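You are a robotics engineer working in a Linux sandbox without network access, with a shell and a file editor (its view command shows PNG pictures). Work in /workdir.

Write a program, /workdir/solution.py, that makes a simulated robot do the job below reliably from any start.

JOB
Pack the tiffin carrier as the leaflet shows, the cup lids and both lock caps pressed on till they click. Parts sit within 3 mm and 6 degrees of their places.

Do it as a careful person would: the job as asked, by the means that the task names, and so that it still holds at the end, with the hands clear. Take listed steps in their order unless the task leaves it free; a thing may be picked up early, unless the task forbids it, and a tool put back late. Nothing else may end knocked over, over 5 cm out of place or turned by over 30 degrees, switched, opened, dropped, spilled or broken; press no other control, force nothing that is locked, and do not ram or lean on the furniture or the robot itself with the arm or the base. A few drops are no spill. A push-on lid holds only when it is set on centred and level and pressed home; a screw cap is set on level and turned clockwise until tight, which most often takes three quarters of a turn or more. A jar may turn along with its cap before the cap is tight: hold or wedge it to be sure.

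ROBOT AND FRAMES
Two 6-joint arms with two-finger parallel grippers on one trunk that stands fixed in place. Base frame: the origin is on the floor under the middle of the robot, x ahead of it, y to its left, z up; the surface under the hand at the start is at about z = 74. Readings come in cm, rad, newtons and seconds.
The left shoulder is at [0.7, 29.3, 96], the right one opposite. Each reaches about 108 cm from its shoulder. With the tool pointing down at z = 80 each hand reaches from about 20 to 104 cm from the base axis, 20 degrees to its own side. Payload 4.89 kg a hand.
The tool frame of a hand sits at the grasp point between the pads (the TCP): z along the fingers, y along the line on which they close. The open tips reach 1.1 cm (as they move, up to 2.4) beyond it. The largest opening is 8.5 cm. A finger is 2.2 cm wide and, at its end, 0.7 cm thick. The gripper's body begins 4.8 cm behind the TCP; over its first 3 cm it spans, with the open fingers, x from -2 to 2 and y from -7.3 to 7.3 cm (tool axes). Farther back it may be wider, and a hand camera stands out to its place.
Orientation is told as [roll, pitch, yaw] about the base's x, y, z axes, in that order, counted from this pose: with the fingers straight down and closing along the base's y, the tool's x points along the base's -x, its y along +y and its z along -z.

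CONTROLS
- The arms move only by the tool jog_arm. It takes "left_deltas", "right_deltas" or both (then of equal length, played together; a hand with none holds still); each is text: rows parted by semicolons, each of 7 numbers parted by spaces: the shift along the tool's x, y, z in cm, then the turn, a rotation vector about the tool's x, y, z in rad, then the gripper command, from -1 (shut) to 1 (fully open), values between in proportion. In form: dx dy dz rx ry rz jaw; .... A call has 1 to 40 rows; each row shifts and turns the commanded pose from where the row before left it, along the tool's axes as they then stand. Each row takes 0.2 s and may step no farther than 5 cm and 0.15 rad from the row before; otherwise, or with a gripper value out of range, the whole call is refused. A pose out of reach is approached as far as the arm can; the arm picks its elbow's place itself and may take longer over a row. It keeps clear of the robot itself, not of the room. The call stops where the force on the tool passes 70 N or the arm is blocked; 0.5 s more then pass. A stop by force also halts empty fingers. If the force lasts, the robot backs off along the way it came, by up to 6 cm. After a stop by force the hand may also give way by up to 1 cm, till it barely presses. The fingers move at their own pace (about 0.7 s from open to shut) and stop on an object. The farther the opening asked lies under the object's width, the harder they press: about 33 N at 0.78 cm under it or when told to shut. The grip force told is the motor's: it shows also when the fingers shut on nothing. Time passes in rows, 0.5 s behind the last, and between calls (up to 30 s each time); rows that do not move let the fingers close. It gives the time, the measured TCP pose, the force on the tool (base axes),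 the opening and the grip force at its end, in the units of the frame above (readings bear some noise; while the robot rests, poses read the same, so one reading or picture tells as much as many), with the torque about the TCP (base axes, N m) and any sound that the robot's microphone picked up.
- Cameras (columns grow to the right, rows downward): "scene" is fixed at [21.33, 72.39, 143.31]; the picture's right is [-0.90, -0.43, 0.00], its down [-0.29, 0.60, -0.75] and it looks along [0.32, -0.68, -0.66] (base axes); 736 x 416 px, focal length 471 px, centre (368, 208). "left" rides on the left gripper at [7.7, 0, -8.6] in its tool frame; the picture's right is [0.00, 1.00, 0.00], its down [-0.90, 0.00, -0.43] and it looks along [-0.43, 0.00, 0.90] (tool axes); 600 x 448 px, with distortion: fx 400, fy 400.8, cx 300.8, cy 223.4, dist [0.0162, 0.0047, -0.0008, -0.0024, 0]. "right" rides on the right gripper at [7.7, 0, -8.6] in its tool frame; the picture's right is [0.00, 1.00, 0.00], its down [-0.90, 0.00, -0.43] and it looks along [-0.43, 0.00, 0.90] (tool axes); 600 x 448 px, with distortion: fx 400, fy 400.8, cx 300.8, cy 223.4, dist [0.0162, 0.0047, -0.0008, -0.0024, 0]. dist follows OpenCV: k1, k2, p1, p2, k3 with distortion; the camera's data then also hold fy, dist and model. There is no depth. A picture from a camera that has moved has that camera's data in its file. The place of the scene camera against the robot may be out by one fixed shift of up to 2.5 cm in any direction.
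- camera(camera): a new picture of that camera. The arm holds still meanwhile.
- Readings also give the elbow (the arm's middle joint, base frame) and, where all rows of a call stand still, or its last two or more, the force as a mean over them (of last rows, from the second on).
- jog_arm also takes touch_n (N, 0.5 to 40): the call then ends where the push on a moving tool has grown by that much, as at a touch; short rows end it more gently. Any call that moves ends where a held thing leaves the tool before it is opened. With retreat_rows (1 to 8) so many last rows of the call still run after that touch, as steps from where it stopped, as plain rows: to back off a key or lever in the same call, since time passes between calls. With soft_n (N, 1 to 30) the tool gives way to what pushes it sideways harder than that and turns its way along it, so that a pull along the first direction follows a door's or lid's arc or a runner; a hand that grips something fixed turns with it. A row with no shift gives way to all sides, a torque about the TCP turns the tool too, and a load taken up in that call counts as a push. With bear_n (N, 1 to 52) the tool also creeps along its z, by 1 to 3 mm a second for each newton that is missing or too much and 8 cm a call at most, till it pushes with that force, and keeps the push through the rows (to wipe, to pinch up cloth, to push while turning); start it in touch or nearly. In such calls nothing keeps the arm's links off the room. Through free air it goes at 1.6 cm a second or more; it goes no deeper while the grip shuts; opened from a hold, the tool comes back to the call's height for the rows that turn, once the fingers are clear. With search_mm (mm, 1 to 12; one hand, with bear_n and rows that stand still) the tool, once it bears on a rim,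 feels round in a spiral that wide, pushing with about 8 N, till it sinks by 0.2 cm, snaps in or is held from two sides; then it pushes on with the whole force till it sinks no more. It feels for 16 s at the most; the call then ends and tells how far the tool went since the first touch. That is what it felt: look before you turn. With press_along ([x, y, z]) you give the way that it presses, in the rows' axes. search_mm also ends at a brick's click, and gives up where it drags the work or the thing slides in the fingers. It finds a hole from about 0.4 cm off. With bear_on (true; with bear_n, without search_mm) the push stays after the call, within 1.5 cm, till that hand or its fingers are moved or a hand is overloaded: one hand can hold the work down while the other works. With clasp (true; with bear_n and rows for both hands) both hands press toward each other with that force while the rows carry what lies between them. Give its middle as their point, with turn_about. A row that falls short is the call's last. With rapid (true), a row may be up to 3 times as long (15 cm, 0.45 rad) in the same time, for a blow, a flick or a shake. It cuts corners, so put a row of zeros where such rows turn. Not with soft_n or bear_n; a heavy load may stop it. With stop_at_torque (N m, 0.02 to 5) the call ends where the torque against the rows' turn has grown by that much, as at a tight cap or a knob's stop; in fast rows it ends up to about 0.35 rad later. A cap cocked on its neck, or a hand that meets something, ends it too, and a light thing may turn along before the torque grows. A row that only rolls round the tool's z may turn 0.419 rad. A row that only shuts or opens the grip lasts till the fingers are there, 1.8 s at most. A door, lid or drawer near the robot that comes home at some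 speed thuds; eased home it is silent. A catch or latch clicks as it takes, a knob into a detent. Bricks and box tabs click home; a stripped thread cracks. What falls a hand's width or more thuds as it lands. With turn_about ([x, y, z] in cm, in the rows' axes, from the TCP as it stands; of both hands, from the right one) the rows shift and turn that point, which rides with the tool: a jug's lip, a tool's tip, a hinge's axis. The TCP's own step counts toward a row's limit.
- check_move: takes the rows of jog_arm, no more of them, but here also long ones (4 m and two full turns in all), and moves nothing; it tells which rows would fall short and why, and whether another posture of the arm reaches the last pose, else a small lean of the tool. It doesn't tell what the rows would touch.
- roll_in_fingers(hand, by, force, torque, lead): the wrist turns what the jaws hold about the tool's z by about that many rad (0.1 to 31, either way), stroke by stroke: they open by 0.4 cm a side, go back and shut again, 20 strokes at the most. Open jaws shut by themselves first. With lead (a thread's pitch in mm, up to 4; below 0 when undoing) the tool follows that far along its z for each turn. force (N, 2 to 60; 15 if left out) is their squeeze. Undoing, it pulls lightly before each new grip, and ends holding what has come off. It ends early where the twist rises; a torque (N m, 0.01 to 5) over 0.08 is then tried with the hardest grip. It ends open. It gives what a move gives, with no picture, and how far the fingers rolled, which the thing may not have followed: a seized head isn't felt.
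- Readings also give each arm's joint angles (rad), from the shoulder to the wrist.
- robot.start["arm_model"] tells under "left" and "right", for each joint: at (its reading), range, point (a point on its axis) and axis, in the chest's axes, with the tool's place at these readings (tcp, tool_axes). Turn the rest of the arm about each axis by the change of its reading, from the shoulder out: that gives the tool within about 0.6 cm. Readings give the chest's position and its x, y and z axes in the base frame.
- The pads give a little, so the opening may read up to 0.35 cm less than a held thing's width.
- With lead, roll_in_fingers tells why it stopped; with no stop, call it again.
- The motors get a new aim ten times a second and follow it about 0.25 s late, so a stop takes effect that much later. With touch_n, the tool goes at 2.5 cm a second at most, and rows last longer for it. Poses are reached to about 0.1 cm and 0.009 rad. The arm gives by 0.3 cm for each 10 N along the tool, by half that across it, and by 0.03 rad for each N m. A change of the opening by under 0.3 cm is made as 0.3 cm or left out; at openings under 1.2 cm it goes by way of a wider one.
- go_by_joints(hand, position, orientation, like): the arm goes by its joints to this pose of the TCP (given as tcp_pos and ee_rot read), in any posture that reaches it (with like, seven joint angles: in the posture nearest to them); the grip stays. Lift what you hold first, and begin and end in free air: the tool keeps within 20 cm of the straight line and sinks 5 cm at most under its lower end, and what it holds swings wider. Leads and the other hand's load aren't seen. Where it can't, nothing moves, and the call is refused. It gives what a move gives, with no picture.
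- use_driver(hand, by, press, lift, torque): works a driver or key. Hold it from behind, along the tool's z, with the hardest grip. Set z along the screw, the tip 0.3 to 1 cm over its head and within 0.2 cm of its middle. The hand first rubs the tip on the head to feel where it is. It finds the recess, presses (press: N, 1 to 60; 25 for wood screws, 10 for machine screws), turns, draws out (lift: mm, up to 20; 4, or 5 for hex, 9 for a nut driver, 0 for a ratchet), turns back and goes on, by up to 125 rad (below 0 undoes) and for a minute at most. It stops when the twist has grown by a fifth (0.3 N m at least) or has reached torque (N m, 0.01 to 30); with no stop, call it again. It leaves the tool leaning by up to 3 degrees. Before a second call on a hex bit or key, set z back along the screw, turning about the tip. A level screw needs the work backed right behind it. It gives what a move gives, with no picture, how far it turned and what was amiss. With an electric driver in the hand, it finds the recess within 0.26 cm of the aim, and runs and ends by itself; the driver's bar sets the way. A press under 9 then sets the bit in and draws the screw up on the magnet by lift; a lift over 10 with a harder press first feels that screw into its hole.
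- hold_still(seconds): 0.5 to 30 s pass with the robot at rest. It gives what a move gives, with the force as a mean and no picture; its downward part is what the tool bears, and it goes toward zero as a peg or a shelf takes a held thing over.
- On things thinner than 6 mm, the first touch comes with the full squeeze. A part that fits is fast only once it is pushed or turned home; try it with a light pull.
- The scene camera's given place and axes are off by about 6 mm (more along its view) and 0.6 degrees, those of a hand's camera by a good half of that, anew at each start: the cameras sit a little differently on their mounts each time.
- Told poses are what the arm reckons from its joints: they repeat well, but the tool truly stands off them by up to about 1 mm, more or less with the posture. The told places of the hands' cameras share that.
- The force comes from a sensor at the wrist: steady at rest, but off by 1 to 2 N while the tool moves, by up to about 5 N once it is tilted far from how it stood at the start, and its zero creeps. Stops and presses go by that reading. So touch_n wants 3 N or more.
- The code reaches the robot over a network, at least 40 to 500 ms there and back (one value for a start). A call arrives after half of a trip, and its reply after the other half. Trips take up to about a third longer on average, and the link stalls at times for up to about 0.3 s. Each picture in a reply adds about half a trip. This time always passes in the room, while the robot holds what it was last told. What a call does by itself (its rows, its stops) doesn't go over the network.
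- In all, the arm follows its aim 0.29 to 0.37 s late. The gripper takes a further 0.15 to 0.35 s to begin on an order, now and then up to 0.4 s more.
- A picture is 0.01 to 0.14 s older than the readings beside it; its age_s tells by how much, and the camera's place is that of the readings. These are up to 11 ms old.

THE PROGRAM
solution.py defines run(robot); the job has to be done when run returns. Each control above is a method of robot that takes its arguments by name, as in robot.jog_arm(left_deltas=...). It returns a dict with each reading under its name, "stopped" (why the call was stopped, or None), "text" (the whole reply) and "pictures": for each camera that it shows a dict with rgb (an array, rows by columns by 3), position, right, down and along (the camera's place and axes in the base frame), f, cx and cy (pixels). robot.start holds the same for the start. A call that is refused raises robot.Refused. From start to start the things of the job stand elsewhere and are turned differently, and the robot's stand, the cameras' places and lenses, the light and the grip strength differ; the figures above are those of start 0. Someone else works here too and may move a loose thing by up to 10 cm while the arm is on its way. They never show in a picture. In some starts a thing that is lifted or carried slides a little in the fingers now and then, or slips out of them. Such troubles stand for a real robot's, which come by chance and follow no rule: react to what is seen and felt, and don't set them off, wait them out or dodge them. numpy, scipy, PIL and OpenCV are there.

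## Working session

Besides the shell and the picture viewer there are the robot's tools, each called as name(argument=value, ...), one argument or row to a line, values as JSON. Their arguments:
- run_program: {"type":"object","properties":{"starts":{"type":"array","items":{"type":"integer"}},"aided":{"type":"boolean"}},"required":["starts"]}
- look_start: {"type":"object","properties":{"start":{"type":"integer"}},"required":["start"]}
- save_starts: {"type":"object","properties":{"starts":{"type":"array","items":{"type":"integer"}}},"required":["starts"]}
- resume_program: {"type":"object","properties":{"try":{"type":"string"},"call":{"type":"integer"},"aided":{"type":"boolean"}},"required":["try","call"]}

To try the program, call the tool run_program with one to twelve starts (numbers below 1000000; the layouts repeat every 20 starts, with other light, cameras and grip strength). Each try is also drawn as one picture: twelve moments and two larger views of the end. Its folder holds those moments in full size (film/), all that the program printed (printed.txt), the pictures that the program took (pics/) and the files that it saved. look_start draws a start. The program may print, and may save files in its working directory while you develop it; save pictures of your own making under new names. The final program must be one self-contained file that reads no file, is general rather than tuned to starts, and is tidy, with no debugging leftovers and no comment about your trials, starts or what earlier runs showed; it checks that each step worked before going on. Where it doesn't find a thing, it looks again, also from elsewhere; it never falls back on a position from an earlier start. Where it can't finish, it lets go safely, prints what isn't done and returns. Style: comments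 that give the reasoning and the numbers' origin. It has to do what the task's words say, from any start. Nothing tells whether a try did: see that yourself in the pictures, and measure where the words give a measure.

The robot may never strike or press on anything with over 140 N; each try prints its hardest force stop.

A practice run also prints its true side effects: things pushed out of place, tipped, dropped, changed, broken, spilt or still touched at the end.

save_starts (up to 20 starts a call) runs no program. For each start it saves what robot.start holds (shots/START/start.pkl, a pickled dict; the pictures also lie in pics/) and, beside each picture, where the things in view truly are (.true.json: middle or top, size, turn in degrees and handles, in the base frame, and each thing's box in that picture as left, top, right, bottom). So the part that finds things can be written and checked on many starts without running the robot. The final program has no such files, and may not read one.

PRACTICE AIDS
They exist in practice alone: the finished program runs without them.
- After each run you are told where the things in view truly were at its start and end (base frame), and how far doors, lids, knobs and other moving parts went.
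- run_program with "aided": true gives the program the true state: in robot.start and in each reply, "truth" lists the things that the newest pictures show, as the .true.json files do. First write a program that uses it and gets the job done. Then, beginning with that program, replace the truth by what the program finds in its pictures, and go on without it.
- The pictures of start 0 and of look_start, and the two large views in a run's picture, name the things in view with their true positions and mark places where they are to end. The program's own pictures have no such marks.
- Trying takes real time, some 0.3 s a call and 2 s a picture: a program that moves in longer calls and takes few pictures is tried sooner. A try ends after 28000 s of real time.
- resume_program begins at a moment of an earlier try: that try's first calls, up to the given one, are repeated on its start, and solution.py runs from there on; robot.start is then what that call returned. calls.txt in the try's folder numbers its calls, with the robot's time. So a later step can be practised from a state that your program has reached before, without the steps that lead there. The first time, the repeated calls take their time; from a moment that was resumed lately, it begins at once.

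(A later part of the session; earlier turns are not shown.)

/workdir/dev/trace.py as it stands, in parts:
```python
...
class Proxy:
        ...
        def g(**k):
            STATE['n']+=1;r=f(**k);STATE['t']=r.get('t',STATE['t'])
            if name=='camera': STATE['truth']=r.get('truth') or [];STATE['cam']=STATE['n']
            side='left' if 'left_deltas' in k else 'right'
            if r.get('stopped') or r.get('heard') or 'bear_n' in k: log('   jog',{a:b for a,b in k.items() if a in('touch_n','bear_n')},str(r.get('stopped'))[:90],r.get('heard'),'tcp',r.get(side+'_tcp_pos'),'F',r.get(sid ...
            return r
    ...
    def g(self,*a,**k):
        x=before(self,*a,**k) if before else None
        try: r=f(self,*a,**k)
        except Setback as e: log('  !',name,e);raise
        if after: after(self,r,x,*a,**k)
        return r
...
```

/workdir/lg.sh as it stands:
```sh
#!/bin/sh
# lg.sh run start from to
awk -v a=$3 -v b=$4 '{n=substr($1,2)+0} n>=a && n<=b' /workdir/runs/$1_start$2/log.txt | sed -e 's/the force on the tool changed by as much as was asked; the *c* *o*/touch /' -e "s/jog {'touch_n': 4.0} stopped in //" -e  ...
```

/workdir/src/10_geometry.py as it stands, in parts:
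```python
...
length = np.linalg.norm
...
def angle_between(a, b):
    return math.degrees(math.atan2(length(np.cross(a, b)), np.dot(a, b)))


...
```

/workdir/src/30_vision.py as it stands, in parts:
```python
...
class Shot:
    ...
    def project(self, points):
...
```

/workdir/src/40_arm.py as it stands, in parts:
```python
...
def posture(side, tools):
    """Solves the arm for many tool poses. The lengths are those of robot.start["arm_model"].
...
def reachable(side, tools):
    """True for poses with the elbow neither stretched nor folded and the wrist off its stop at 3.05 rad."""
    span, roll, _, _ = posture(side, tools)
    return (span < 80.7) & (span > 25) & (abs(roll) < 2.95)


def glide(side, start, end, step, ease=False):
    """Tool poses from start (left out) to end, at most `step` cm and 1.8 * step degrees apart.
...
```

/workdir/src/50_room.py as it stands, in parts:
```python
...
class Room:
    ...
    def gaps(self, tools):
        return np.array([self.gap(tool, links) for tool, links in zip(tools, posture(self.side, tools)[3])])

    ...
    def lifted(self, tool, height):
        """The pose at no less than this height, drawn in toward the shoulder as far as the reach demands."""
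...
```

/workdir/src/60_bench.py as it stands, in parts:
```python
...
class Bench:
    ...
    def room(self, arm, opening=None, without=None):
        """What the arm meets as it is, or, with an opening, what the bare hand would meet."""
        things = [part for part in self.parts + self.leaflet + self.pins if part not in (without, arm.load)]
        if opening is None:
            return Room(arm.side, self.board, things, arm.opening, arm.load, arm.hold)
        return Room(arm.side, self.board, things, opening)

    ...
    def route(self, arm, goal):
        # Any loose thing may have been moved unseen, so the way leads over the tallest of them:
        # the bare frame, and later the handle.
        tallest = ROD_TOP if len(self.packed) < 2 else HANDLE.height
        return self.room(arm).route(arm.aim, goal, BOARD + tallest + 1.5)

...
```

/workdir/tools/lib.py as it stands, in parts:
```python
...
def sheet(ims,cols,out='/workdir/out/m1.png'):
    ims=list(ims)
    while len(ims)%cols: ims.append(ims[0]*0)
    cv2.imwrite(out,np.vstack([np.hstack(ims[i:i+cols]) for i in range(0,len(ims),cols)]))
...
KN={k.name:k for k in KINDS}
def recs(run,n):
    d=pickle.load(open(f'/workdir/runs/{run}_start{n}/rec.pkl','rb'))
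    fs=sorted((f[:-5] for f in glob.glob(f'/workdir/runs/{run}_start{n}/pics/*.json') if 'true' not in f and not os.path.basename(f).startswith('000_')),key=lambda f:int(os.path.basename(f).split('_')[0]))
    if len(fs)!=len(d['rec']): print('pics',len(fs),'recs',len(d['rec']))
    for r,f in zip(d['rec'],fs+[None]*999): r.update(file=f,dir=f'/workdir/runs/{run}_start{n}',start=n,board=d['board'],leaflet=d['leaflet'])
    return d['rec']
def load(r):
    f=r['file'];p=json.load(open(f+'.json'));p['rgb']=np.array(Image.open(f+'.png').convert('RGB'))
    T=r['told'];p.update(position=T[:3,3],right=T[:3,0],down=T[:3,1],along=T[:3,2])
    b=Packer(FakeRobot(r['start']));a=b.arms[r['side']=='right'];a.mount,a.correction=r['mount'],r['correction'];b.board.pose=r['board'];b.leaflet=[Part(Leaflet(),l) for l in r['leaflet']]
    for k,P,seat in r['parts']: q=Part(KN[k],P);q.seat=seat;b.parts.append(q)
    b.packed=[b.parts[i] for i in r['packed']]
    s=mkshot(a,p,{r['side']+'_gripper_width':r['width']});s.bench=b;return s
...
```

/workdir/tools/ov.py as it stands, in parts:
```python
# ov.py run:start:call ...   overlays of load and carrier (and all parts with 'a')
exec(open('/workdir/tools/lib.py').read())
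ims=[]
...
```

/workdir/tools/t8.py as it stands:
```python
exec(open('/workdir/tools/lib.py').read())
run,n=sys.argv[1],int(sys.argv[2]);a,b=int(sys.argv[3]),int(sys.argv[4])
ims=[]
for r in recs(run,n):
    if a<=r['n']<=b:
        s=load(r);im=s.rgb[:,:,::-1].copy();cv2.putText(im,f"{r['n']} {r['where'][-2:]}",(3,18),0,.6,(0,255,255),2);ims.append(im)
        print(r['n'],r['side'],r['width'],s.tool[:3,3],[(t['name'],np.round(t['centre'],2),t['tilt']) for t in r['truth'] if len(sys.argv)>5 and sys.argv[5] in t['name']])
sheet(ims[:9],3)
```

```bash
cd /workdir && cat > tools/crop.py <<'E'
# crop.py kind half run:start:call ...  zoomed crops round the nearest part of that kind in the carrier / nearest to the picture's middle
exec(open('/workdir/tools/lib.py').read())
k=KN[sys.argv[1]];half=float(sys.argv[2]);ims=[]
for a in sys.argv[3:]:
    run,n,c=a.split(':');R=recs(run,int(n));r=min(R,key=lambda r:abs(r['n']-int(c)));s=load(r)
    ms=[p.middle for p in s.bench.parts if p.kind is k];m=min(ms,key=lambda m:length(m-s.tool[:3,3]));uv=s.project(m[None])[0]
    S=400;q=S/2/half;M=np.array([[q,0,S/2-q*uv[0]],[0,q,S/2-q*uv[1]]]);im=cv2.warpAffine(s.rgb[:,:,::-1],M,(S,S),flags=cv2.INTER_CUBIC)
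    cv2.putText(im,f"{n}:{r['n']} lean {angle_between(s.tool[:3,2],(0,0,-1)):.0f}",(3,16),0,.55,(0,255,255),2);ims.append(im)
sheet(ims,4)
E
python tools/crop.py "lock cap" 70 019:3:545 019:3:547 019:3:567 019:3:577 019:4:591 019:4:593 019:4:605 019:4:690 019:0:544 019:0:546 019:0:556 019:5:566
```

```text
(no output)
```

View /workdir/out/m1.png

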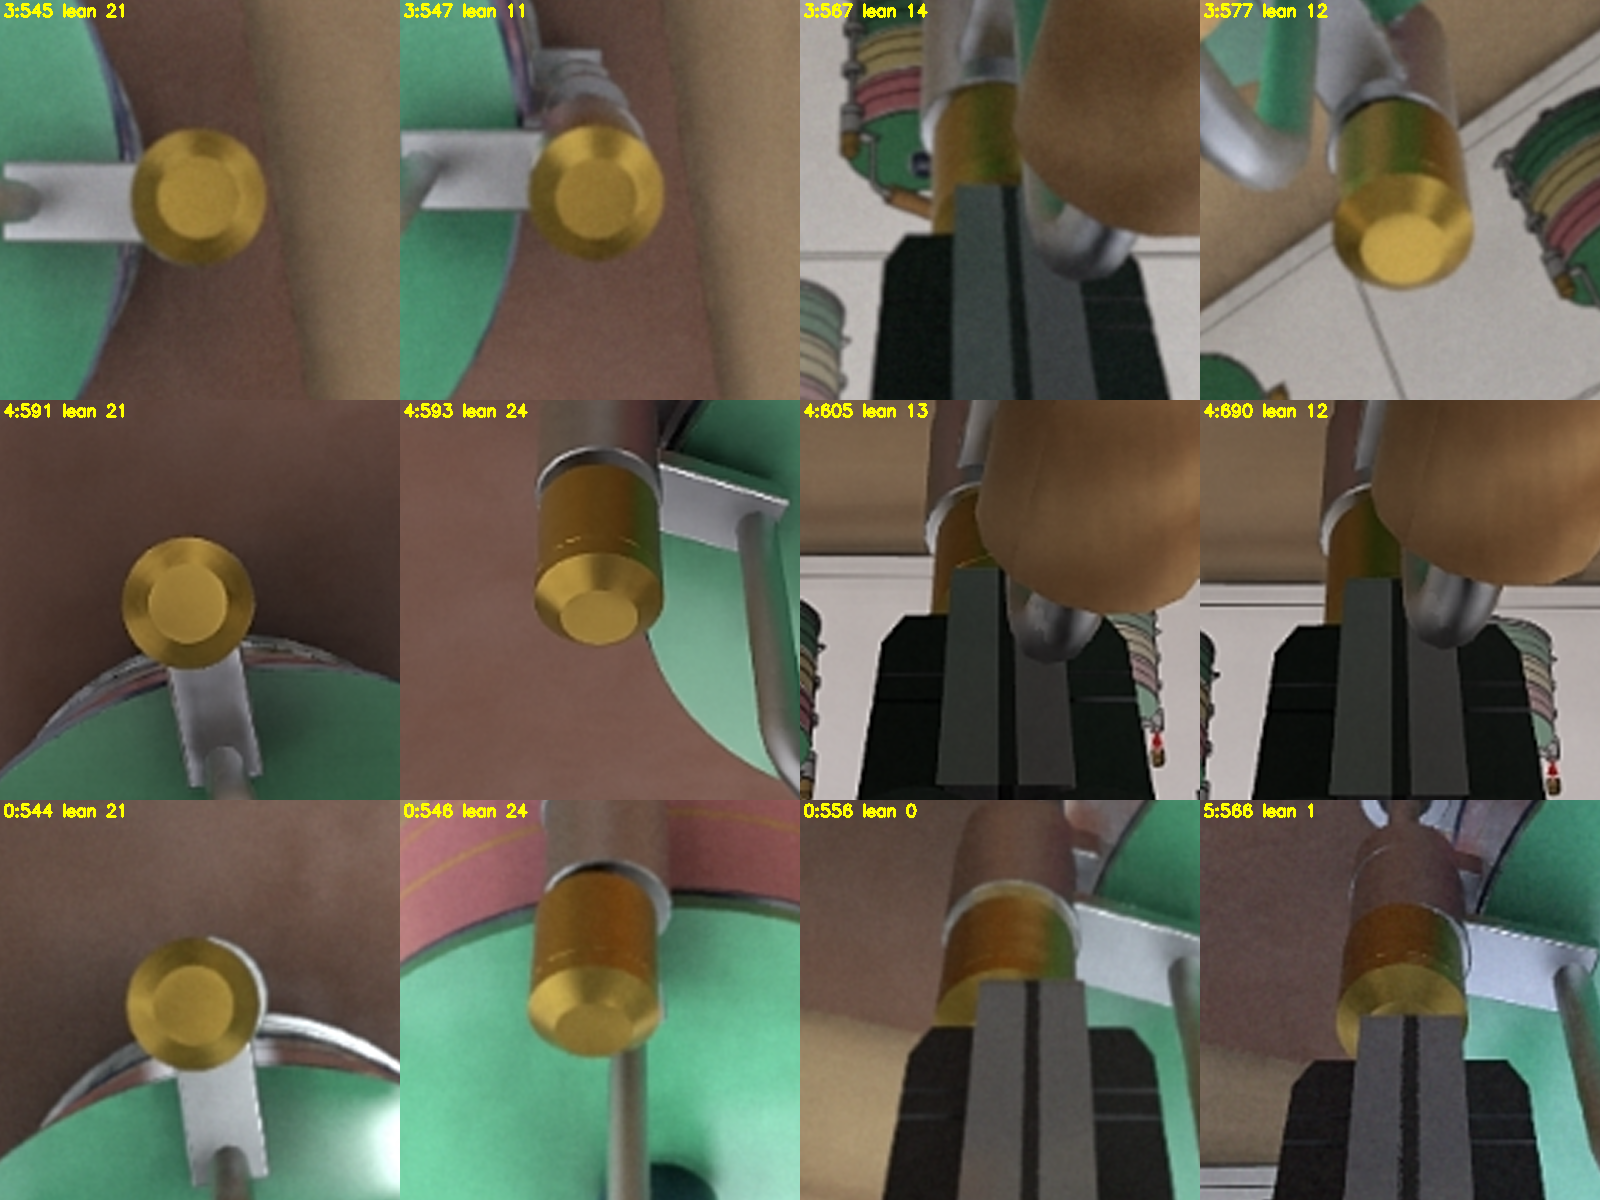

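```bash
cd /workdir && ls dev; a=$(grep -m1 "ATTEMPT cup lid" runs/019_start8/log.txt | sed 's/^\[\([0-9]*\).*/\1/'); ./lg.sh 019 8 $a 400 170 | head -50; echo; a=$(grep -m1 "ATTEMPT cup lid" runs/019_start11/log.txt | sed 's/^\[\([0-9]*\).*/\1/'); ./lg.sh 019 11 $a 400 170 | head -40
```

```text
looks.py
survey.py
trace.py
[126 323s] measure dhal cup [76.32 -9.59 78.11] sc 0.83 tilt 0 err[0.02 0.01 -0.19] tilt 0/0
[126 323s] carrier sc 0.92 n 184 d [0.01 -0.03 0.06] 0.0 err[0.06 -0.1 0.04] tilt 0/0 dyaw 0.3
[126 323s] sits True [0.03 -0.05 -0.18]
[126 323s] ATTEMPT cup lid [0. -3.29 3.8]
[126 323s] find_carrier
[131 341s] carrier sc 0.93 n 208 d [0.09 0.17 0.13] 0.1 err[0.15 0.06 0.17] tilt 0/0 dyaw 0.3
[135 349s] measure cup lid [63.41 27.08 75.9] sc 0.95 tilt 0 err[0.11 0.18 0.1] tilt 0/0
[135 349s] carry right cost 4.4 g0.0 pick 2.0/7.20 put 2.4/6.70 lean 0,0 to [82.89 -9.44 78.92]
[142 366s] picked w 5.77 gf 18.8
[144 374s] hold [-0.01 0.02 0.02][-0. -0. -0.] sc 0.81 was err[0.04 0.09 0.11] tilt 0/1 now err[0.05 0.11 0.08] tilt 0/1
[144 374s] carrier sc 0.93 n 83 d [-0. -0.04 0.] -0.0 err[0.14 0.03 0.17] tilt 0/0 dyaw 0.3
[146 377s] hold [-0. -0. 0.][-0. -0. -0.] sc 0.72 was err[0.1 0.17 0.12] tilt 0/0 now err[0.1 0.16 0.12] tilt 0/0
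[146 377s] carrier sc 0.91 n 71 d [0.01 0.02 -0.] -0.0 err[0.15 0.05 0.17] tilt 0/0 dyaw 0.3
[148 384s] row 22 (right: touch tcp [82.79, -9.59, 81.19] F [-0.2, -0.1, 1.6] w 5.77
[148 384s] left 0.37
[155 398s] measure cup lid [82.94 -9.46 79.79] sc 0.90 tilt 0 err[0.14 0.14 0.09] tilt 0/0
[155 398s] carrier sc 0.91 n 202 d [-0.01 -0.01 -0.01] 0.0 err[0.14 0.04 0.17] tilt 0/0 dyaw 0.3
[155 398s] sits True [-0.02 -0. 0.07]
[155 398s] press
[159 412s] row 11 (right: touch tcp [82.84, -9.56, 82.91] F [-0.3, -0.5, 1.6] w 1.95
[159 412s] left 0.62
[160 414s] jog {'bear_n': 14} None snap tcp [82.82, -9.54, 82.79] F [-1.3, -0.6, 12.2] w 1.95
[165 422s] ATTEMPT cup lid [0. 3.29 3.8]
[165 422s] find_carrier
[170 439s] carrier sc 0.92 n 208 d [-0.06 -0.13 -0.15] -0.0 err[0.08 -0.08 0.02] tilt 0/0 dyaw 0.3
[174 448s] measure cup lid [61.85 36.72 75.24] sc 0.94 tilt 13 err[0.05 0.02 -0.06] tilt 13/12
[174 448s] carry left cost 5.1 g0.0 pick 0.5/7.20 put 4.6/6.70 lean 13,0 to [76.34 -9.57 78.77]
[181 465s] picked w 5.77 gf 17.7
[183 472s] hold [-0.01 -0.02 -0.01][0. -0. -0.] sc 0.75 was err[0. 0.06 -0.01] tilt 0/2 now err[0.02 0.04 0.] tilt 0/2
[183 472s] carrier sc 0.88 n 77 d [-0.02 0.01 0.] 0.0 err[0.07 -0.07 0.02] tilt 0/0 dyaw 0.3
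[185 475s] hold [-0.07 0.01 0.23][-0.4 -11.5 -0.1] sc 0.56 was err[0.03 0.01 0.02] tilt 0/2 now err[0.1 0.03 -0.21] tilt 12/2
[185 475s] carrier sc 0.90 n 74 d [0.01 -0.02 0.] 0.0 err[0.07 -0.09 0.02] tilt 0/0 dyaw 0.3
[187 478s] hold [-0.02 0. 0.06][0. -0. -0.] sc 0.62 was err[0.05 0.03 -0.25] tilt 0/10 now err[0.05 0.03 -0.31] tilt 0/10
[187 478s] carrier sc 0.90 n 46 d [-0. 0.03 0.] 0.0 err[0.07 -0.07 0.02] tilt 0/0 dyaw 0.3
[189 483s] row 15 (left: touch tcp [76.44, -9.51, 82.11] F [0.3, 1.4, 0.5] w 5.72
[189 483s] left 1.11
[192 488s] hold [0.03 -0.03 -0.18][0. -0. -0.] sc 0.55 was err[0.1 0.06 -0.35] tilt 0/3 now err[0.11 0.02 -0.17] tilt 0/3
[192 488s] carrier sc 0.94 n 50 d [0.01 -0.01 0.] -0.0 err[0.08 -0.07 0.02] tilt 0/0 dyaw 0.3
[202 514s] measure cup lid None
[202 514s] search cup lid
[283 665s] ! search a cup lid is nowhere to be seen
[283 665s] ! attempt a cup lid is nowhere to be seen
[283 665s] ATTEMPT cup lid [0. 3.29 3.8]
[283 665s] search cup lid
[361 813s] ! search a cup lid is nowhere to be seen
[361 813s] ! attempt a cup lid is nowhere to be seen
[361 813s] ATTEMPT cup lid [0. 3.29 3.8]
[361 813s] search cup lid

[127 341s] measure dhal cup [66.51 -4.27 78.32] sc 0.93 tilt 0 err[0.01 0.03 0.02] tilt 0/0
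[127 341s] carrier sc 0.85 n 172 d [0.01 -0.01 0.07] -0.0 err[0.07 0.1 0.13] tilt 0/0 dyaw 0.7
[127 341s] sits True [-0.03 -0.03 -0.06]
[127 341s] ATTEMPT cup lid [0. -3.29 3.8]
[131 353s] measure cup lid [53.34 38.27 75.78] sc 0.93 tilt 0 err[0.04 0.07 -0.02] tilt 0/0
[131 353s] carry left cost 3.6 g0.0 pick 0.5/7.20 put 3.1/6.70 lean 0,0 to [73.1 -4.08 78.88]
[138 372s] picked w 5.8 gf 20.2
[139 376s] jog {} stopped in row 14 (left: the held thing left the tool; the commanded pose is now the thud tcp [57.0, 30.3, 99.64] F [-0.5, -0.1, -1.1] w 5.31
[142 381s] ! carry the cup lid slipped out of the fingers
[142 381s] ! attempt the cup lid slipped out of the fingers
[142 381s] ATTEMPT cup lid [0. -3.29 3.8]
[142 381s] find_carrier
[146 391s] carrier sc 0.92 n 208 d [0.01 -0. -0.06] 0.0 err[0.08 0.1 0.07] tilt 0/0 dyaw 0.8
[150 400s] measure cup lid None
[150 400s] search cup lid
[154 406s] ! attempt the cup lid was not where it was expected
[154 406s] ATTEMPT cup lid [0. -3.29 3.8]
[154 406s] find_carrier
[158 415s] carrier sc 0.91 n 208 d [0.04 0.02 0.01] -0.0 err[0.11 0.12 0.09] tilt 0/0 dyaw 0.8
[162 424s] measure cup lid [60.73 28.32 75.2] sc 0.70 tilt 6 err[0.23 0.12 -0.6] tilt 6/180
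[162 424s] plan_relay
[162 424s] ! plan_relay no hand can bring the cup lid to its place
[162 424s] ! attempt no hand can bring the cup lid to its place
[162 424s] ATTEMPT cup lid [0. -3.29 3.8]
[162 424s] find_carrier
[167 455s] carrier sc 0.94 n 208 d [-0.13 -0.05 0.04] -0.2 err[-0.01 0.07 0.12] tilt 0/0 dyaw 0.6
[171 466s] measure cup lid [48.49 -1.96 75.52] sc 0.93 tilt 15 err[-0.01 -0.06 0.02] tilt 15/15
[171 466s] carry right cost 4.0 g0.0 pick 0.9/7.20 put 3.1/6.70 lean 15,0 to [73.02 -4.12 78.87]
[178 485s] picked w 5.8 gf 20.7
[180 491s] hold [0. 0.01 -0.09][-0. -0. 0.] sc 0.78 was err[-0.04 -0.08 -0.09] tilt 0/1 now err[-0.05 -0.07 0.01] tilt 0/1
[180 491s] carrier sc 0.92 n 80 d [-0.01 -0.01 0.] 0.0 err[-0.02 0.06 0.12] tilt 0/0 dyaw 0.6
[182 494s] hold [-0. -0.01 0.02][0. -0. -0.] sc 0.79 was err[-0.1 -0.05 0.06] tilt 0/1 now err[-0.09 -0.06 0.04] tilt 0/1
[182 494s] carrier sc 0.93 n 67 d [-0.03 0.01 -0.] -0.0 err[-0.05 0.07 0.12] tilt 0/0 dyaw 0.6
[184 501s] row 21 (right: touch tcp [73.04, -4.04, 81.05] F [0.3, -0.3, 2.4] w 5.8
[184 501s] left 0.37
[191 514s] measure cup lid [73. -4.05 79.65] sc 0.83 tilt 0 err[0. 0.05 -0.05] tilt 0/0
[191 514s] carrier sc 0.90 n 168 d [0.02 0.03 -0.01] 0.0 err[-0.03 0.1 0.11] tilt 0/0 dyaw 0.6
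[191 514s] sits True [0.12 -0.04 -0.01]
[191 514s] press
[195 527s] row 11 (right: touch tcp [73.03, -3.99, 82.87] F [0.1, -0.3, 1.5] w 1.97
```

```bash
cd /workdir && python tools/t8.py 019 8 183 206 lid
```

```text
183 left 5.77 [76.3  -9.54 96.06] [('orange cup lid', array([76.3, -9.6, 94.6]), 2), ('orange cup lid', array([82.8, -9.6, 79.6]), 0)]
185 left 5.77 [76.31 -9.56 86.48] [('orange cup lid', array([76.3, -9.6, 85. ]), 2), ('orange cup lid', array([82.8, -9.6, 79.6]), 0)]
187 left 5.77 [76.39 -9.45 86.72] [('orange cup lid', array([76.1, -9.5, 85.3]), 10), ('orange cup lid', array([82.8, -9.6, 79.6]), 0)]
192 left 5.72 [76.44 -9.42 86.78] [('orange cup lid', array([76.1, -9.5, 85.4]), 3), ('orange cup lid', array([82.8, -9.6, 79.6]), 0)]
199 left 8.53 [77.32 -7.49 86.4 ] [('orange cup lid', array([76.2, -9.5, 79.7]), 0), ('orange cup lid', array([82.8, -9.6, 79.6]), 0)]
202 left 8.53 [75.16 -9.73 86.9 ] [('orange cup lid', array([76.5, -9.2, 79.7]), 0), ('orange cup lid', array([83. , -9.5, 79.6]), 0)]
204 left 8.53 [ 72.1   -9.51 103.53] [('orange cup lid', array([76.5, -9.2, 79.7]), 0), ('orange cup lid', array([83. , -9.5, 79.6]), 0)]
206 left 8.53 [ 77.2   -4.9  103.44] [('orange cup lid', array([76.5, -9.2, 79.7]), 0), ('orange cup lid', array([83. , -9.5, 79.6]), 0)]
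```

View /workdir/out/m1.png

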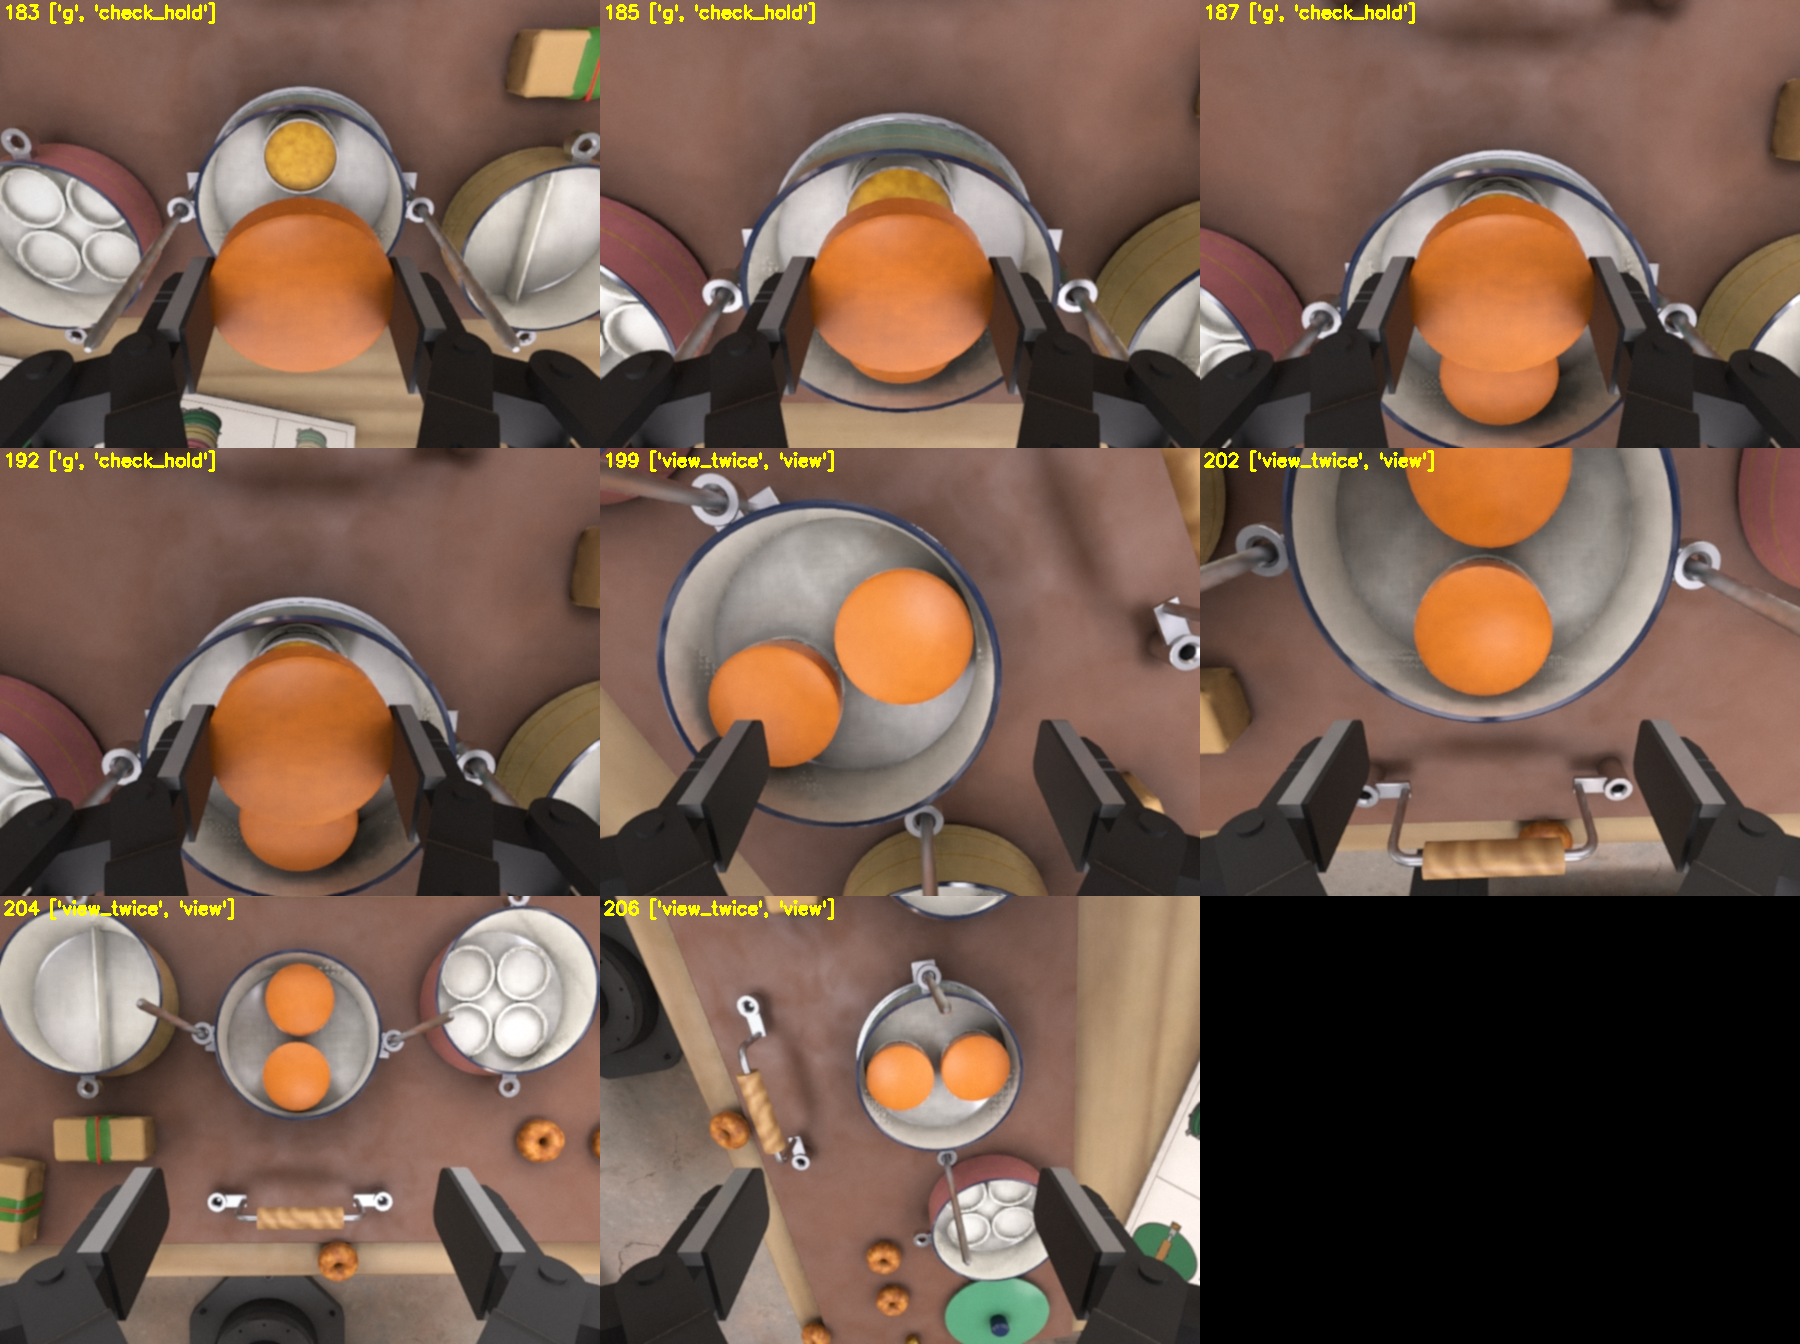

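```bash
cd /workdir && cat > tools/route.py <<'E'
# route.py run start callA callB : the route between two pictures, with its gaps
exec(open('/workdir/tools/lib.py').read())
R=recs(sys.argv[1],int(sys.argv[2]));a,b=[min(R,key=lambda r:abs(r['n']-int(c))) for c in sys.argv[3:5]]
sa,sb=load(a),load(b);B=sa.bench;arm=sa.arm;arm.opening=8.53
rt=B.route(arm,sb.tool);room=B.room(arm)
print([w[:3,3] for w in rt])
for p,q in zip([arm.aim]+rt,rt):
    T=glide(arm.side,p,q,1.5);print(room.gaps(T));print('roll',posture(arm.side,T)[1][::4])
E
python tools/route.py 019 8 199 202; sed -n 196,203p runs/019_start8/calls.txt; ls runs/019_start8 runs/019_start8/film
```

```text
196 498.0 s jog_arm
197 499.8 s jog_arm
198 504.0 s jog_arm
199 504.1 s camera
200 513.2 s jog_arm
201 514.2 s jog_arm
202 514.3 s camera
203 517.1 s jog_arm
runs/019_start8:
calls.txt
film
film.png
log.txt
pics
printed.txt
rec.pkl
solution.py

runs/019_start8/film:
00_0s.png
01_54s.png
02_112s.png
03_206s.png
04_337s.png
05_526s.png
06_733s.png
07_1009s.png
08_1246s.png
09_1535s.png
10_1793s.png
11_2129s.pngTraceback (most recent call last):
  File "/workdir/tools/route.py", line 6, in <module>
    print([w[:3,3] for w in rt])
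                            ^^
TypeError: 'NoneType' object is not iterable
```

```bash
cd /workdir && cat > tools/route.py <<'E'
# route.py run start callA callB : the route between two pictures, with its gaps
exec(open('/workdir/tools/lib.py').read())
R=recs(sys.argv[1],int(sys.argv[2]));a,b=[min(R,key=lambda r:abs(r['n']-int(c))) for c in sys.argv[3:5]]
sa,sb=load(a),load(b);B=sa.bench;arm=sa.arm;arm.opening=8.53
room=B.room(arm);start,goal=arm.aim,sb.tool
print('ends',room.gaps(np.array([start,goal])),posture(arm.side,np.array([start,goal]))[:3])
for h in (None,86.9,90.4,93.9,97.4,101,104.4,108,111.4):
    rt=[goal] if h is None else [room.lifted(start,h),room.lifted(goal,h),goal]
    T=np.vstack([glide(arm.side,p,q,1.5) for p,q in zip([start]+rt,rt)]);g=room.gaps(T);sp,ro,_,_=posture(arm.side,T)
    print(h,len(T),'mingap %.2f'%g.min(),'cost %.0f'%(len(T)+10*(np.maximum(0,2-g)**2).sum()),'span %.1f roll %.2f'%(sp.max(),abs(ro).max()),reachable(arm.side,T).all())
    if len(sys.argv)>5: print(np.round(g,1))
E
python tools/route.py 019 8 199 202 v
```

```text
ends [0.03 1.51] (array([76.37, 76.98]), array([-1.46,  2.67]), array([-0.41, -0.47]))
None 90 mingap -1.17 cost 3379 span 79.3 roll 2.67 True
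[ 0.   0.1  0.1  0.1  0.1  0.2  0.2  0.1  0.  -0.1 -0.2 -0.4 -0.3 -0.2  0.   0.3  0.5  0.5  0.2  0.  -0.2 -0.5 -0.7 -1.  -1.2 -1.1 -1.  -0.9 -0.8 -0.7 -0.7 -0.7 -0.6 -0.6 -0.6 -0.4 -0.4 -0.2  0.1
  0.4  0.7  1.   1.3  1.6  1.5  1.4  1.2  1.3  1.3  1.6  1.9  2.1  2.3  2.1  1.8  1.5  1.2  0.9  0.5  0.2 -0.2 -0.3 -0.3 -0.3 -0.3 -0.4 -0.4 -0.4 -0.4 -0.4 -0.5 -0.2  0.2  0.5  0.8  0.5  0.3  0.4
  0.4  0.4  0.4  0.3  0.3  0.6  0.9  0.8  0.6  0.9  1.3  1.5]
86.9 92 mingap -1.17 cost 3249 span 79.3 roll 2.67 True
[ 0.5  0.5  0.5  0.5  0.5  0.4  0.3  0.3  0.2  0.1 -0.1 -0.2 -0.2 -0.1 -0.2  0.   0.3  0.5  0.5  0.3  0.1 -0.2 -0.4 -0.7 -0.9 -1.2 -1.1 -1.  -0.9 -0.9 -0.9 -0.9 -0.7 -0.6 -0.6 -0.6 -0.5 -0.4 -0.2
  0.1  0.4  0.7  1.   1.3  1.6  1.5  1.4  1.2  1.3  1.4  1.6  1.9  2.1  2.3  2.1  1.8  1.5  1.2  0.9  0.5  0.2 -0.1 -0.1 -0.2 -0.2 -0.2 -0.2 -0.3 -0.3 -0.3 -0.3 -0.3 -0.2  0.2  0.5  0.8  0.5  0.3
  0.4  0.4  0.4  0.4  0.3  0.3  0.6  0.9  0.8  0.6  0.9  1.3  1.5  1.5]
90.4 96 mingap -0.41 cost 961 span 80.1 roll 2.67 True
[ 0.7  1.7  3.   3.   2.9  2.9  2.8  2.8  2.7  2.5  2.   1.7  1.6  1.8  1.5  1.4  1.4  1.3  1.3  1.1  0.9  0.7  0.5  0.6  0.6  0.6  0.6  0.7  0.4  0.1 -0.2 -0.4 -0.4 -0.3 -0.3 -0.2 -0.   0.3  0.6
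  0.9  1.1  1.1  1.1  1.2  1.2  1.3  1.6  1.9  2.2  2.5  2.8  3.   3.   3.   3.   3.   3.   3.   3.   3.   3.   3.   3.   3.   3.   3.   3.   3.   3.   2.8  2.4  2.   1.6  1.2  1.1  1.1  1.1  1.1
  1.1  1.2  1.2  1.2  1.2  1.2  1.2  1.2  1.1  1.1  1.1  1.1  1.1  1.4  1.6  1.6  1.6  1.5]
93.9 101 mingap 0.67 cost 211 span 81.0 roll 2.67 False
[0.7 1.5 2.7 3.  3.  3.  3.  3.  3.  3.  3.  3.  3.  3.  3.  2.9 2.9 2.9 2.7 2.5 2.4 2.3 2.3 2.3 2.3 2.1 1.9 1.6 1.3 1.1 1.  1.1 1.2 1.3 1.4 1.4 1.5 1.5 1.5 1.5 1.5 1.5 1.4 1.4 1.3 1.5 1.6 1.9 2.2
 2.5 2.8 3.  3.  3.  3.  3.  3.  3.  3.  3.  3.  3.  3.  3.  3.  3.  3.  3.  3.  3.  3.  3.  3.  3.  3.  2.9 2.8 2.5 2.3 2.5 2.6 2.6 2.6 2.6 2.6 2.6 2.6 2.6 2.6 2.5 2.4 2.3 2.3 2.4 2.5 2.5 2.3 1.6
 1.6 1.6 1.5]
97.4 106 mingap 0.69 cost 131 span 82.1 roll 2.67 False
[0.7 1.8 3.  3.  3.  3.  3.  3.  3.  3.  3.  3.  3.  3.  3.  3.  3.  3.  3.  3.  3.  3.  3.  3.  3.  3.  2.7 2.5 2.2 2.1 2.1 2.1 2.2 2.2 2.3 2.3 2.3 2.4 2.4 2.4 2.5 2.5 2.5 2.6 2.6 2.6 2.6 2.7 2.7
 2.7 2.7 2.7 2.8 3.  3.  3.  3.  3.  3.  3.  3.  3.  3.  3.  3.  3.  3.  3.  3.  3.  3.  3.  3.  3.  3.  3.  3.  3.  3.  3.  3.  3.  3.  3.  3.  3.  3.  3.  3.  3.  3.  3.  3.  3.  3.  3.  2.9 3.
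 3.  3.  2.4 2.3 1.6 1.6 1.6 1.5]
101 110 mingap 0.70 cost 131 span 83.0 roll 2.67 False
[0.7 1.9 3.  3.  3.  3.  3.  3.  3.  3.  3.  3.  3.  3.  3.  3.  3.  3.  3.  3.  3.  3.  3.  3.  3.  3.  3.  3.  3.  3.  3.  3.  3.  3.  3.  3.  3.  3.  3.  3.  3.  3.  3.  3.  3.  3.  3.  3.  3.
 3.  3.  3.  3.  3.  3.  3.  3.  3.  3.  3.  3.  3.  3.  3.  3.  3.  3.  3.  3.  3.  3.  3.  3.  3.  3.  3.  3.  3.  3.  3.  3.  3.  3.  3.  3.  3.  3.  3.  3.  3.  3.  3.  3.  3.  3.  3.  3.  3.
 3.  3.  3.  3.  3.  3.  2.6 2.5 1.9 1.8 1.6 1.5]
104.4 115 mingap 0.71 cost 136 span 82.8 roll 2.67 False
[0.7 1.8 3.  3.  3.  3.  3.  3.  3.  3.  3.  3.  3.  3.  3.  3.  3.  3.  3.  3.  3.  3.  3.  3.  3.  3.  3.  3.  3.  3.  3.  3.  3.  3.  3.  3.  3.  3.  3.  3.  3.  3.  3.  3.  3.  3.  3.  3.  3.
 3.  3.  3.  3.  3.  3.  3.  3.  3.  3.  3.  3.  3.  3.  3.  3.  3.  3.  3.  3.  3.  3.  3.  3.  3.  3.  3.  3.  3.  3.  3.  3.  3.  3.  3.  3.  3.  3.  3.  3.  3.  3.  3.  3.  3.  3.  3.  3.  3.
 3.  3.  3.  3.  3.  3.  3.  3.  3.  3.  3.  2.9 2.7 2.1 1.9 1.7 1.5]
108 120 mingap 0.72 cost 139 span 83.1 roll 2.67 False
[0.7 1.9 3.  3.  3.  3.  3.  3.  3.  3.  3.  3.  3.  3.  3.  3.  3.  3.  3.  3.  3.  3.  3.  3.  3.  3.  3.  3.  3.  3.  3.  3.  3.  3.  3.  3.  3.  3.  3.  3.  3.  3.  3.  3.  3.  3.  3.  3.  3.
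 3.  3.  3.  3.  3.  3.  3.  3.  3.  3.  3.  3.  3.  3.  3.  3.  3.  3.  3.  3.  3.  3.  3.  3.  3.  3.  3.  3.  3.  3.  3.  3.  3.  3.  3.  3.  3.  3.  3.  3.  3.  3.  3.  3.  3.  3.  3.  3.  3.
 3.  3.  3.  3.  3.  3.  3.  3.  3.  3.  3.  3.  3.  3.  3.  3.  3.  2.6 2.4 2.1 1.8 1.5]
111.4 124 mingap 0.73 cost 143 span 83.0 roll 2.67 False
[0.7 1.9 3.  3.  3.  3.  3.  3.  3.  3.  3.  3.  3.  3.  3.  3.  3.  3.  3.  3.  3.  3.  3.  3.  3.  3.  3.  3.  3.  3.  3.  3.  3.  3.  3.  3.  3.  3.  3.  3.  3.  3.  3.  3.  3.  3.  3.  3.  3.
 3.  3.  3.  3.  3.  3.  3.  3.  3.  3.  3.  3.  3.  3.  3.  3.  3.  3.  3.  3.  3.  3.  3.  3.  3.  3.  3.  3.  3.  3.  3.  3.  3.  3.  3.  3.  3.  3.  3.  3.  3.  3.  3.  3.  3.  3.  3.  3.  3.
 3.  3.  3.  3.  3.  3.  3.  3.  3.  3.  3.  3.  3.  3.  3.  3.  3.  3.  3.  3.  3.  3.  2.6 2.2 1.9 1.5]
```

```bash
cd /workdir && grep -h -B2 "left the tool" runs/01[3-9]_*/log.txt | grep -v '^--' | sed -e 's/the commanded pose is now the//' -e 's/  */ /g' | cut -c1-170 | head -40; python tools/t8.py 019 11 146 163 lid | cut -c1-200
```

```text
[503 1307s] carry right cost 0.6 g0.0 pick 0.0/2.64 put 0.6/2.64 lean 0,2 to [69.77 -4.55 85.82]
[510 1326s] picked w 0.45 gf 28.6
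[511 1329s] jog {} stopped in row 14 (right hand): the held thing left the tool; the commanded pose is now th thud tcp [73.9, -25.26, 102.69] F [0.9, -0.1, 0.5] w 0.0
[151 395s] measure dhal cup [ 70.53 -32.77 76.59] sc 0.95 tilt 0 err[-0.07 -0.17 0.09] tilt 0/0
[151 395s] carry right cost 2.8 g0.0 pick 0.0/6.40 put 2.7/6.40 lean 0,1 to [ 82.02 -11.2 76.77]
[158 408s] jog {} stopped in row 10 (right hand): the held thing left the tool; the commanded pose is now th None tcp [70.57, -32.58, 83.62] F [0.1, 0.4, -0.5] w 4.6
[420 1012s] carry left cost 1.2 g1.0 pick 0.1/2.64 put 0.1/2.64 lean 12,13 to [82.39 -7.72 80.88]
[427 1028s] picked w 0.45 gf 28.2
[428 1031s] jog {} stopped in row 8 (left hand): the held thing left the tool; thud tcp [88.0, 15.87, 101.59] F [1.0, -0.5, 0.5] w 0.0
[704 1804s] measure vadai [ 61.04 -12.69 76.26] sc 0.92 tilt 0 err[-0.06 0.01 0.16] tilt 0/0
[704 1804s] carry right cost 3.7 g1.0 pick 0.0/5.55 put 2.7/5.55 lean 12,13 to [67.48 1.43 86.77]
[711 1821s] jog {} stopped in row 1 (right hand): the held thing left the tool; None tcp [61.7, -12.58, 78.06] F [-0.3, -0.3, 0.1] w 3.74
[336 801s] carry right cost 3.8 g1.0 pick 0.0/5.55 put 2.7/5.55 lean 12,12 to [ 77.02 -12.05 86.62]
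[343 817s] picked w 3.85 gf 1.9
[344 823s] jog {} stopped in row 30 (right hand): the held thing left the tool; the commanded pose is now th None tcp [77.25, -11.86, 96.35] F [-0.6, -1.2, -0.2] w 3.85
[381 900s] plan_relay
[381 900s] carry right cost 7.3 g2.0 pick 3.9/5.55 put 1.4/5.55 lean 5,24 to [68.27 9.07 75. ]
[388 937s] jog {} stopped in row 1 (right hand): the held thing left the tool; None tcp [81.32, -7.59, 89.36] F [-0.6, -1.1, 0.9] w 3.85
[410 991s] hold [-0.61 -0.02 0.86][ 0.2 -14.1 0. ] sc 0.90 was err[0.08 0.11 0.09] tilt 0/0 now err[ 0.65 0.65 -0.62] tilt 14/0
[410 991s] carrier True sc 0.93 shown 0.53 d [-0.03 0.04 0. ] 0.1 err[0.07 0.12 0.14] tilt 0/0 dyaw 0.9
[411 993s] jog {} stopped in row 4 (right hand): the held thing left the tool; None tcp [81.68, -7.3, 96.64] F [-0.7, -0.9, -0.4] w 3.8
[609 1487s] measure lock cap [60.32 -3.16 75.83] sc 0.96 tilt 0 err[-12.98 25.44 0.03] tilt 0/87
[609 1487s] carry right cost 5.2 g1.9 pick 2.8/3.49 put 0.5/3.49 lean 22,68 to [80.23 -1.99 94.05]
[616 1504s] jog {} stopped in row 10 (right hand): the held thing left the tool; the commanded pose is now th None tcp [61.08, -3.1, 82.63] F [-0.6, -3.0, -1.6] w 0.0
[643 1569s] unload
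[643 1569s] put_down
[644 1576s] jog {} stopped in row 32 (right hand): the held thing left the tool; the commanded pose is now th thud tcp [73.17, -27.86, 99.11] F [-1.0, -2.6, -2.0] w 0.0
[577 1361s] unload
[577 1361s] put_down
[578 1365s] jog {} stopped in row 18 (right hand): the held thing left the tool; the commanded pose is now th thud tcp [82.47, -39.09, 102.77] F [-1.7, -0.4, 0.8] w 0.0
[131 353s] carry left cost 3.6 g0.0 pick 0.5/7.20 put 3.1/6.70 lean 0,0 to [73.1 -4.08 78.88]
[138 372s] picked w 5.8 gf 20.2
[139 376s] jog {} stopped in row 14 (left hand): the held thing left the tool; thud tcp [57.0, 30.3, 99.64] F [-0.5, -0.1, -1.1] w 5.31
[82 205s] measure dhal cup [65.48 49.98 76.4 ] sc 0.95 tilt 0 err[-0.02 -0.02 -0.1 ] tilt 0/0
[82 205s] carry left cost 2.7 g0.0 pick 0.0/6.40 put 2.7/6.40 lean 0,0 to [75.59 9.94 76.78]
[89 221s] jog {} stopped in row 9 (left hand): the held thing left the tool; None tcp [65.57, 49.94, 83.5] F [-0.2, 0.3, -1.0] w 4.61
[425 973s] holds False asked 4.15 4.18 0.4
[430 979s] holds False asked 4.09 4.07 0.3
[432 982s] jog {} stopped in row 3 (left hand): the held thing left the tool; None tcp [60.52, -27.38, 77.84] F [0.2, 0.0, 0.3] w 4.03
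146 left 8.53 [63.76 -6.46 96.5 ] [('orange cup lid', array([60.5, 28.2, 75.8]), 180), ('orange cup lid', array([48.5, -1.9, 75.5]), 15)]
148 left 8.53 [60.84 31.8  84.17] [('orange cup lid', array([60.5, 28.2, 75.8]), 180), ('orange cup lid', array([48.5, -1.9, 75.5]), 15)]
150 left 8.53 [55.98 29.95 84.92] [('orange cup lid', array([60.5, 28.2, 75.8]), 180), ('orange cup lid', array([48.5, -1.9, 75.5]), 15)]
152 left 8.53 [ 60.93  31.62 100.03] [('orange cup lid', array([60.5, 28.2, 75.8]), 180), ('orange cup lid', array([48.5, -1.9, 75.5]), 15)]
154 left 8.53 [52.52 28.62 99.84] [('orange cup lid', array([60.5, 28.2, 75.8]), 180), ('orange cup lid', array([48.5, -1.9, 75.5]), 15)]
156 left 8.53 [73.7  -2.77 96.96] [('orange cup lid', array([60.5, 28.2, 75.8]), 180), ('orange cup lid', array([48.5, -1.9, 75.5]), 15)]
158 left 8.53 [63.68 -6.46 96.49] [('orange cup lid', array([60.5, 28.2, 75.8]), 180), ('orange cup lid', array([48.5, -1.9, 75.5]), 15)]
160 left 8.53 [64.22 29.7  84.51] [('orange cup lid', array([60.5, 28.2, 75.8]), 180), ('orange cup lid', array([48.5, -1.9, 75.5]), 15)]
162 left 8.53 [59.54 27.91 85.38] [('orange cup lid', array([60.5, 28.2, 75.8]), 180), ('orange cup lid', array([48.5, -1.9, 75.5]), 15)]
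```

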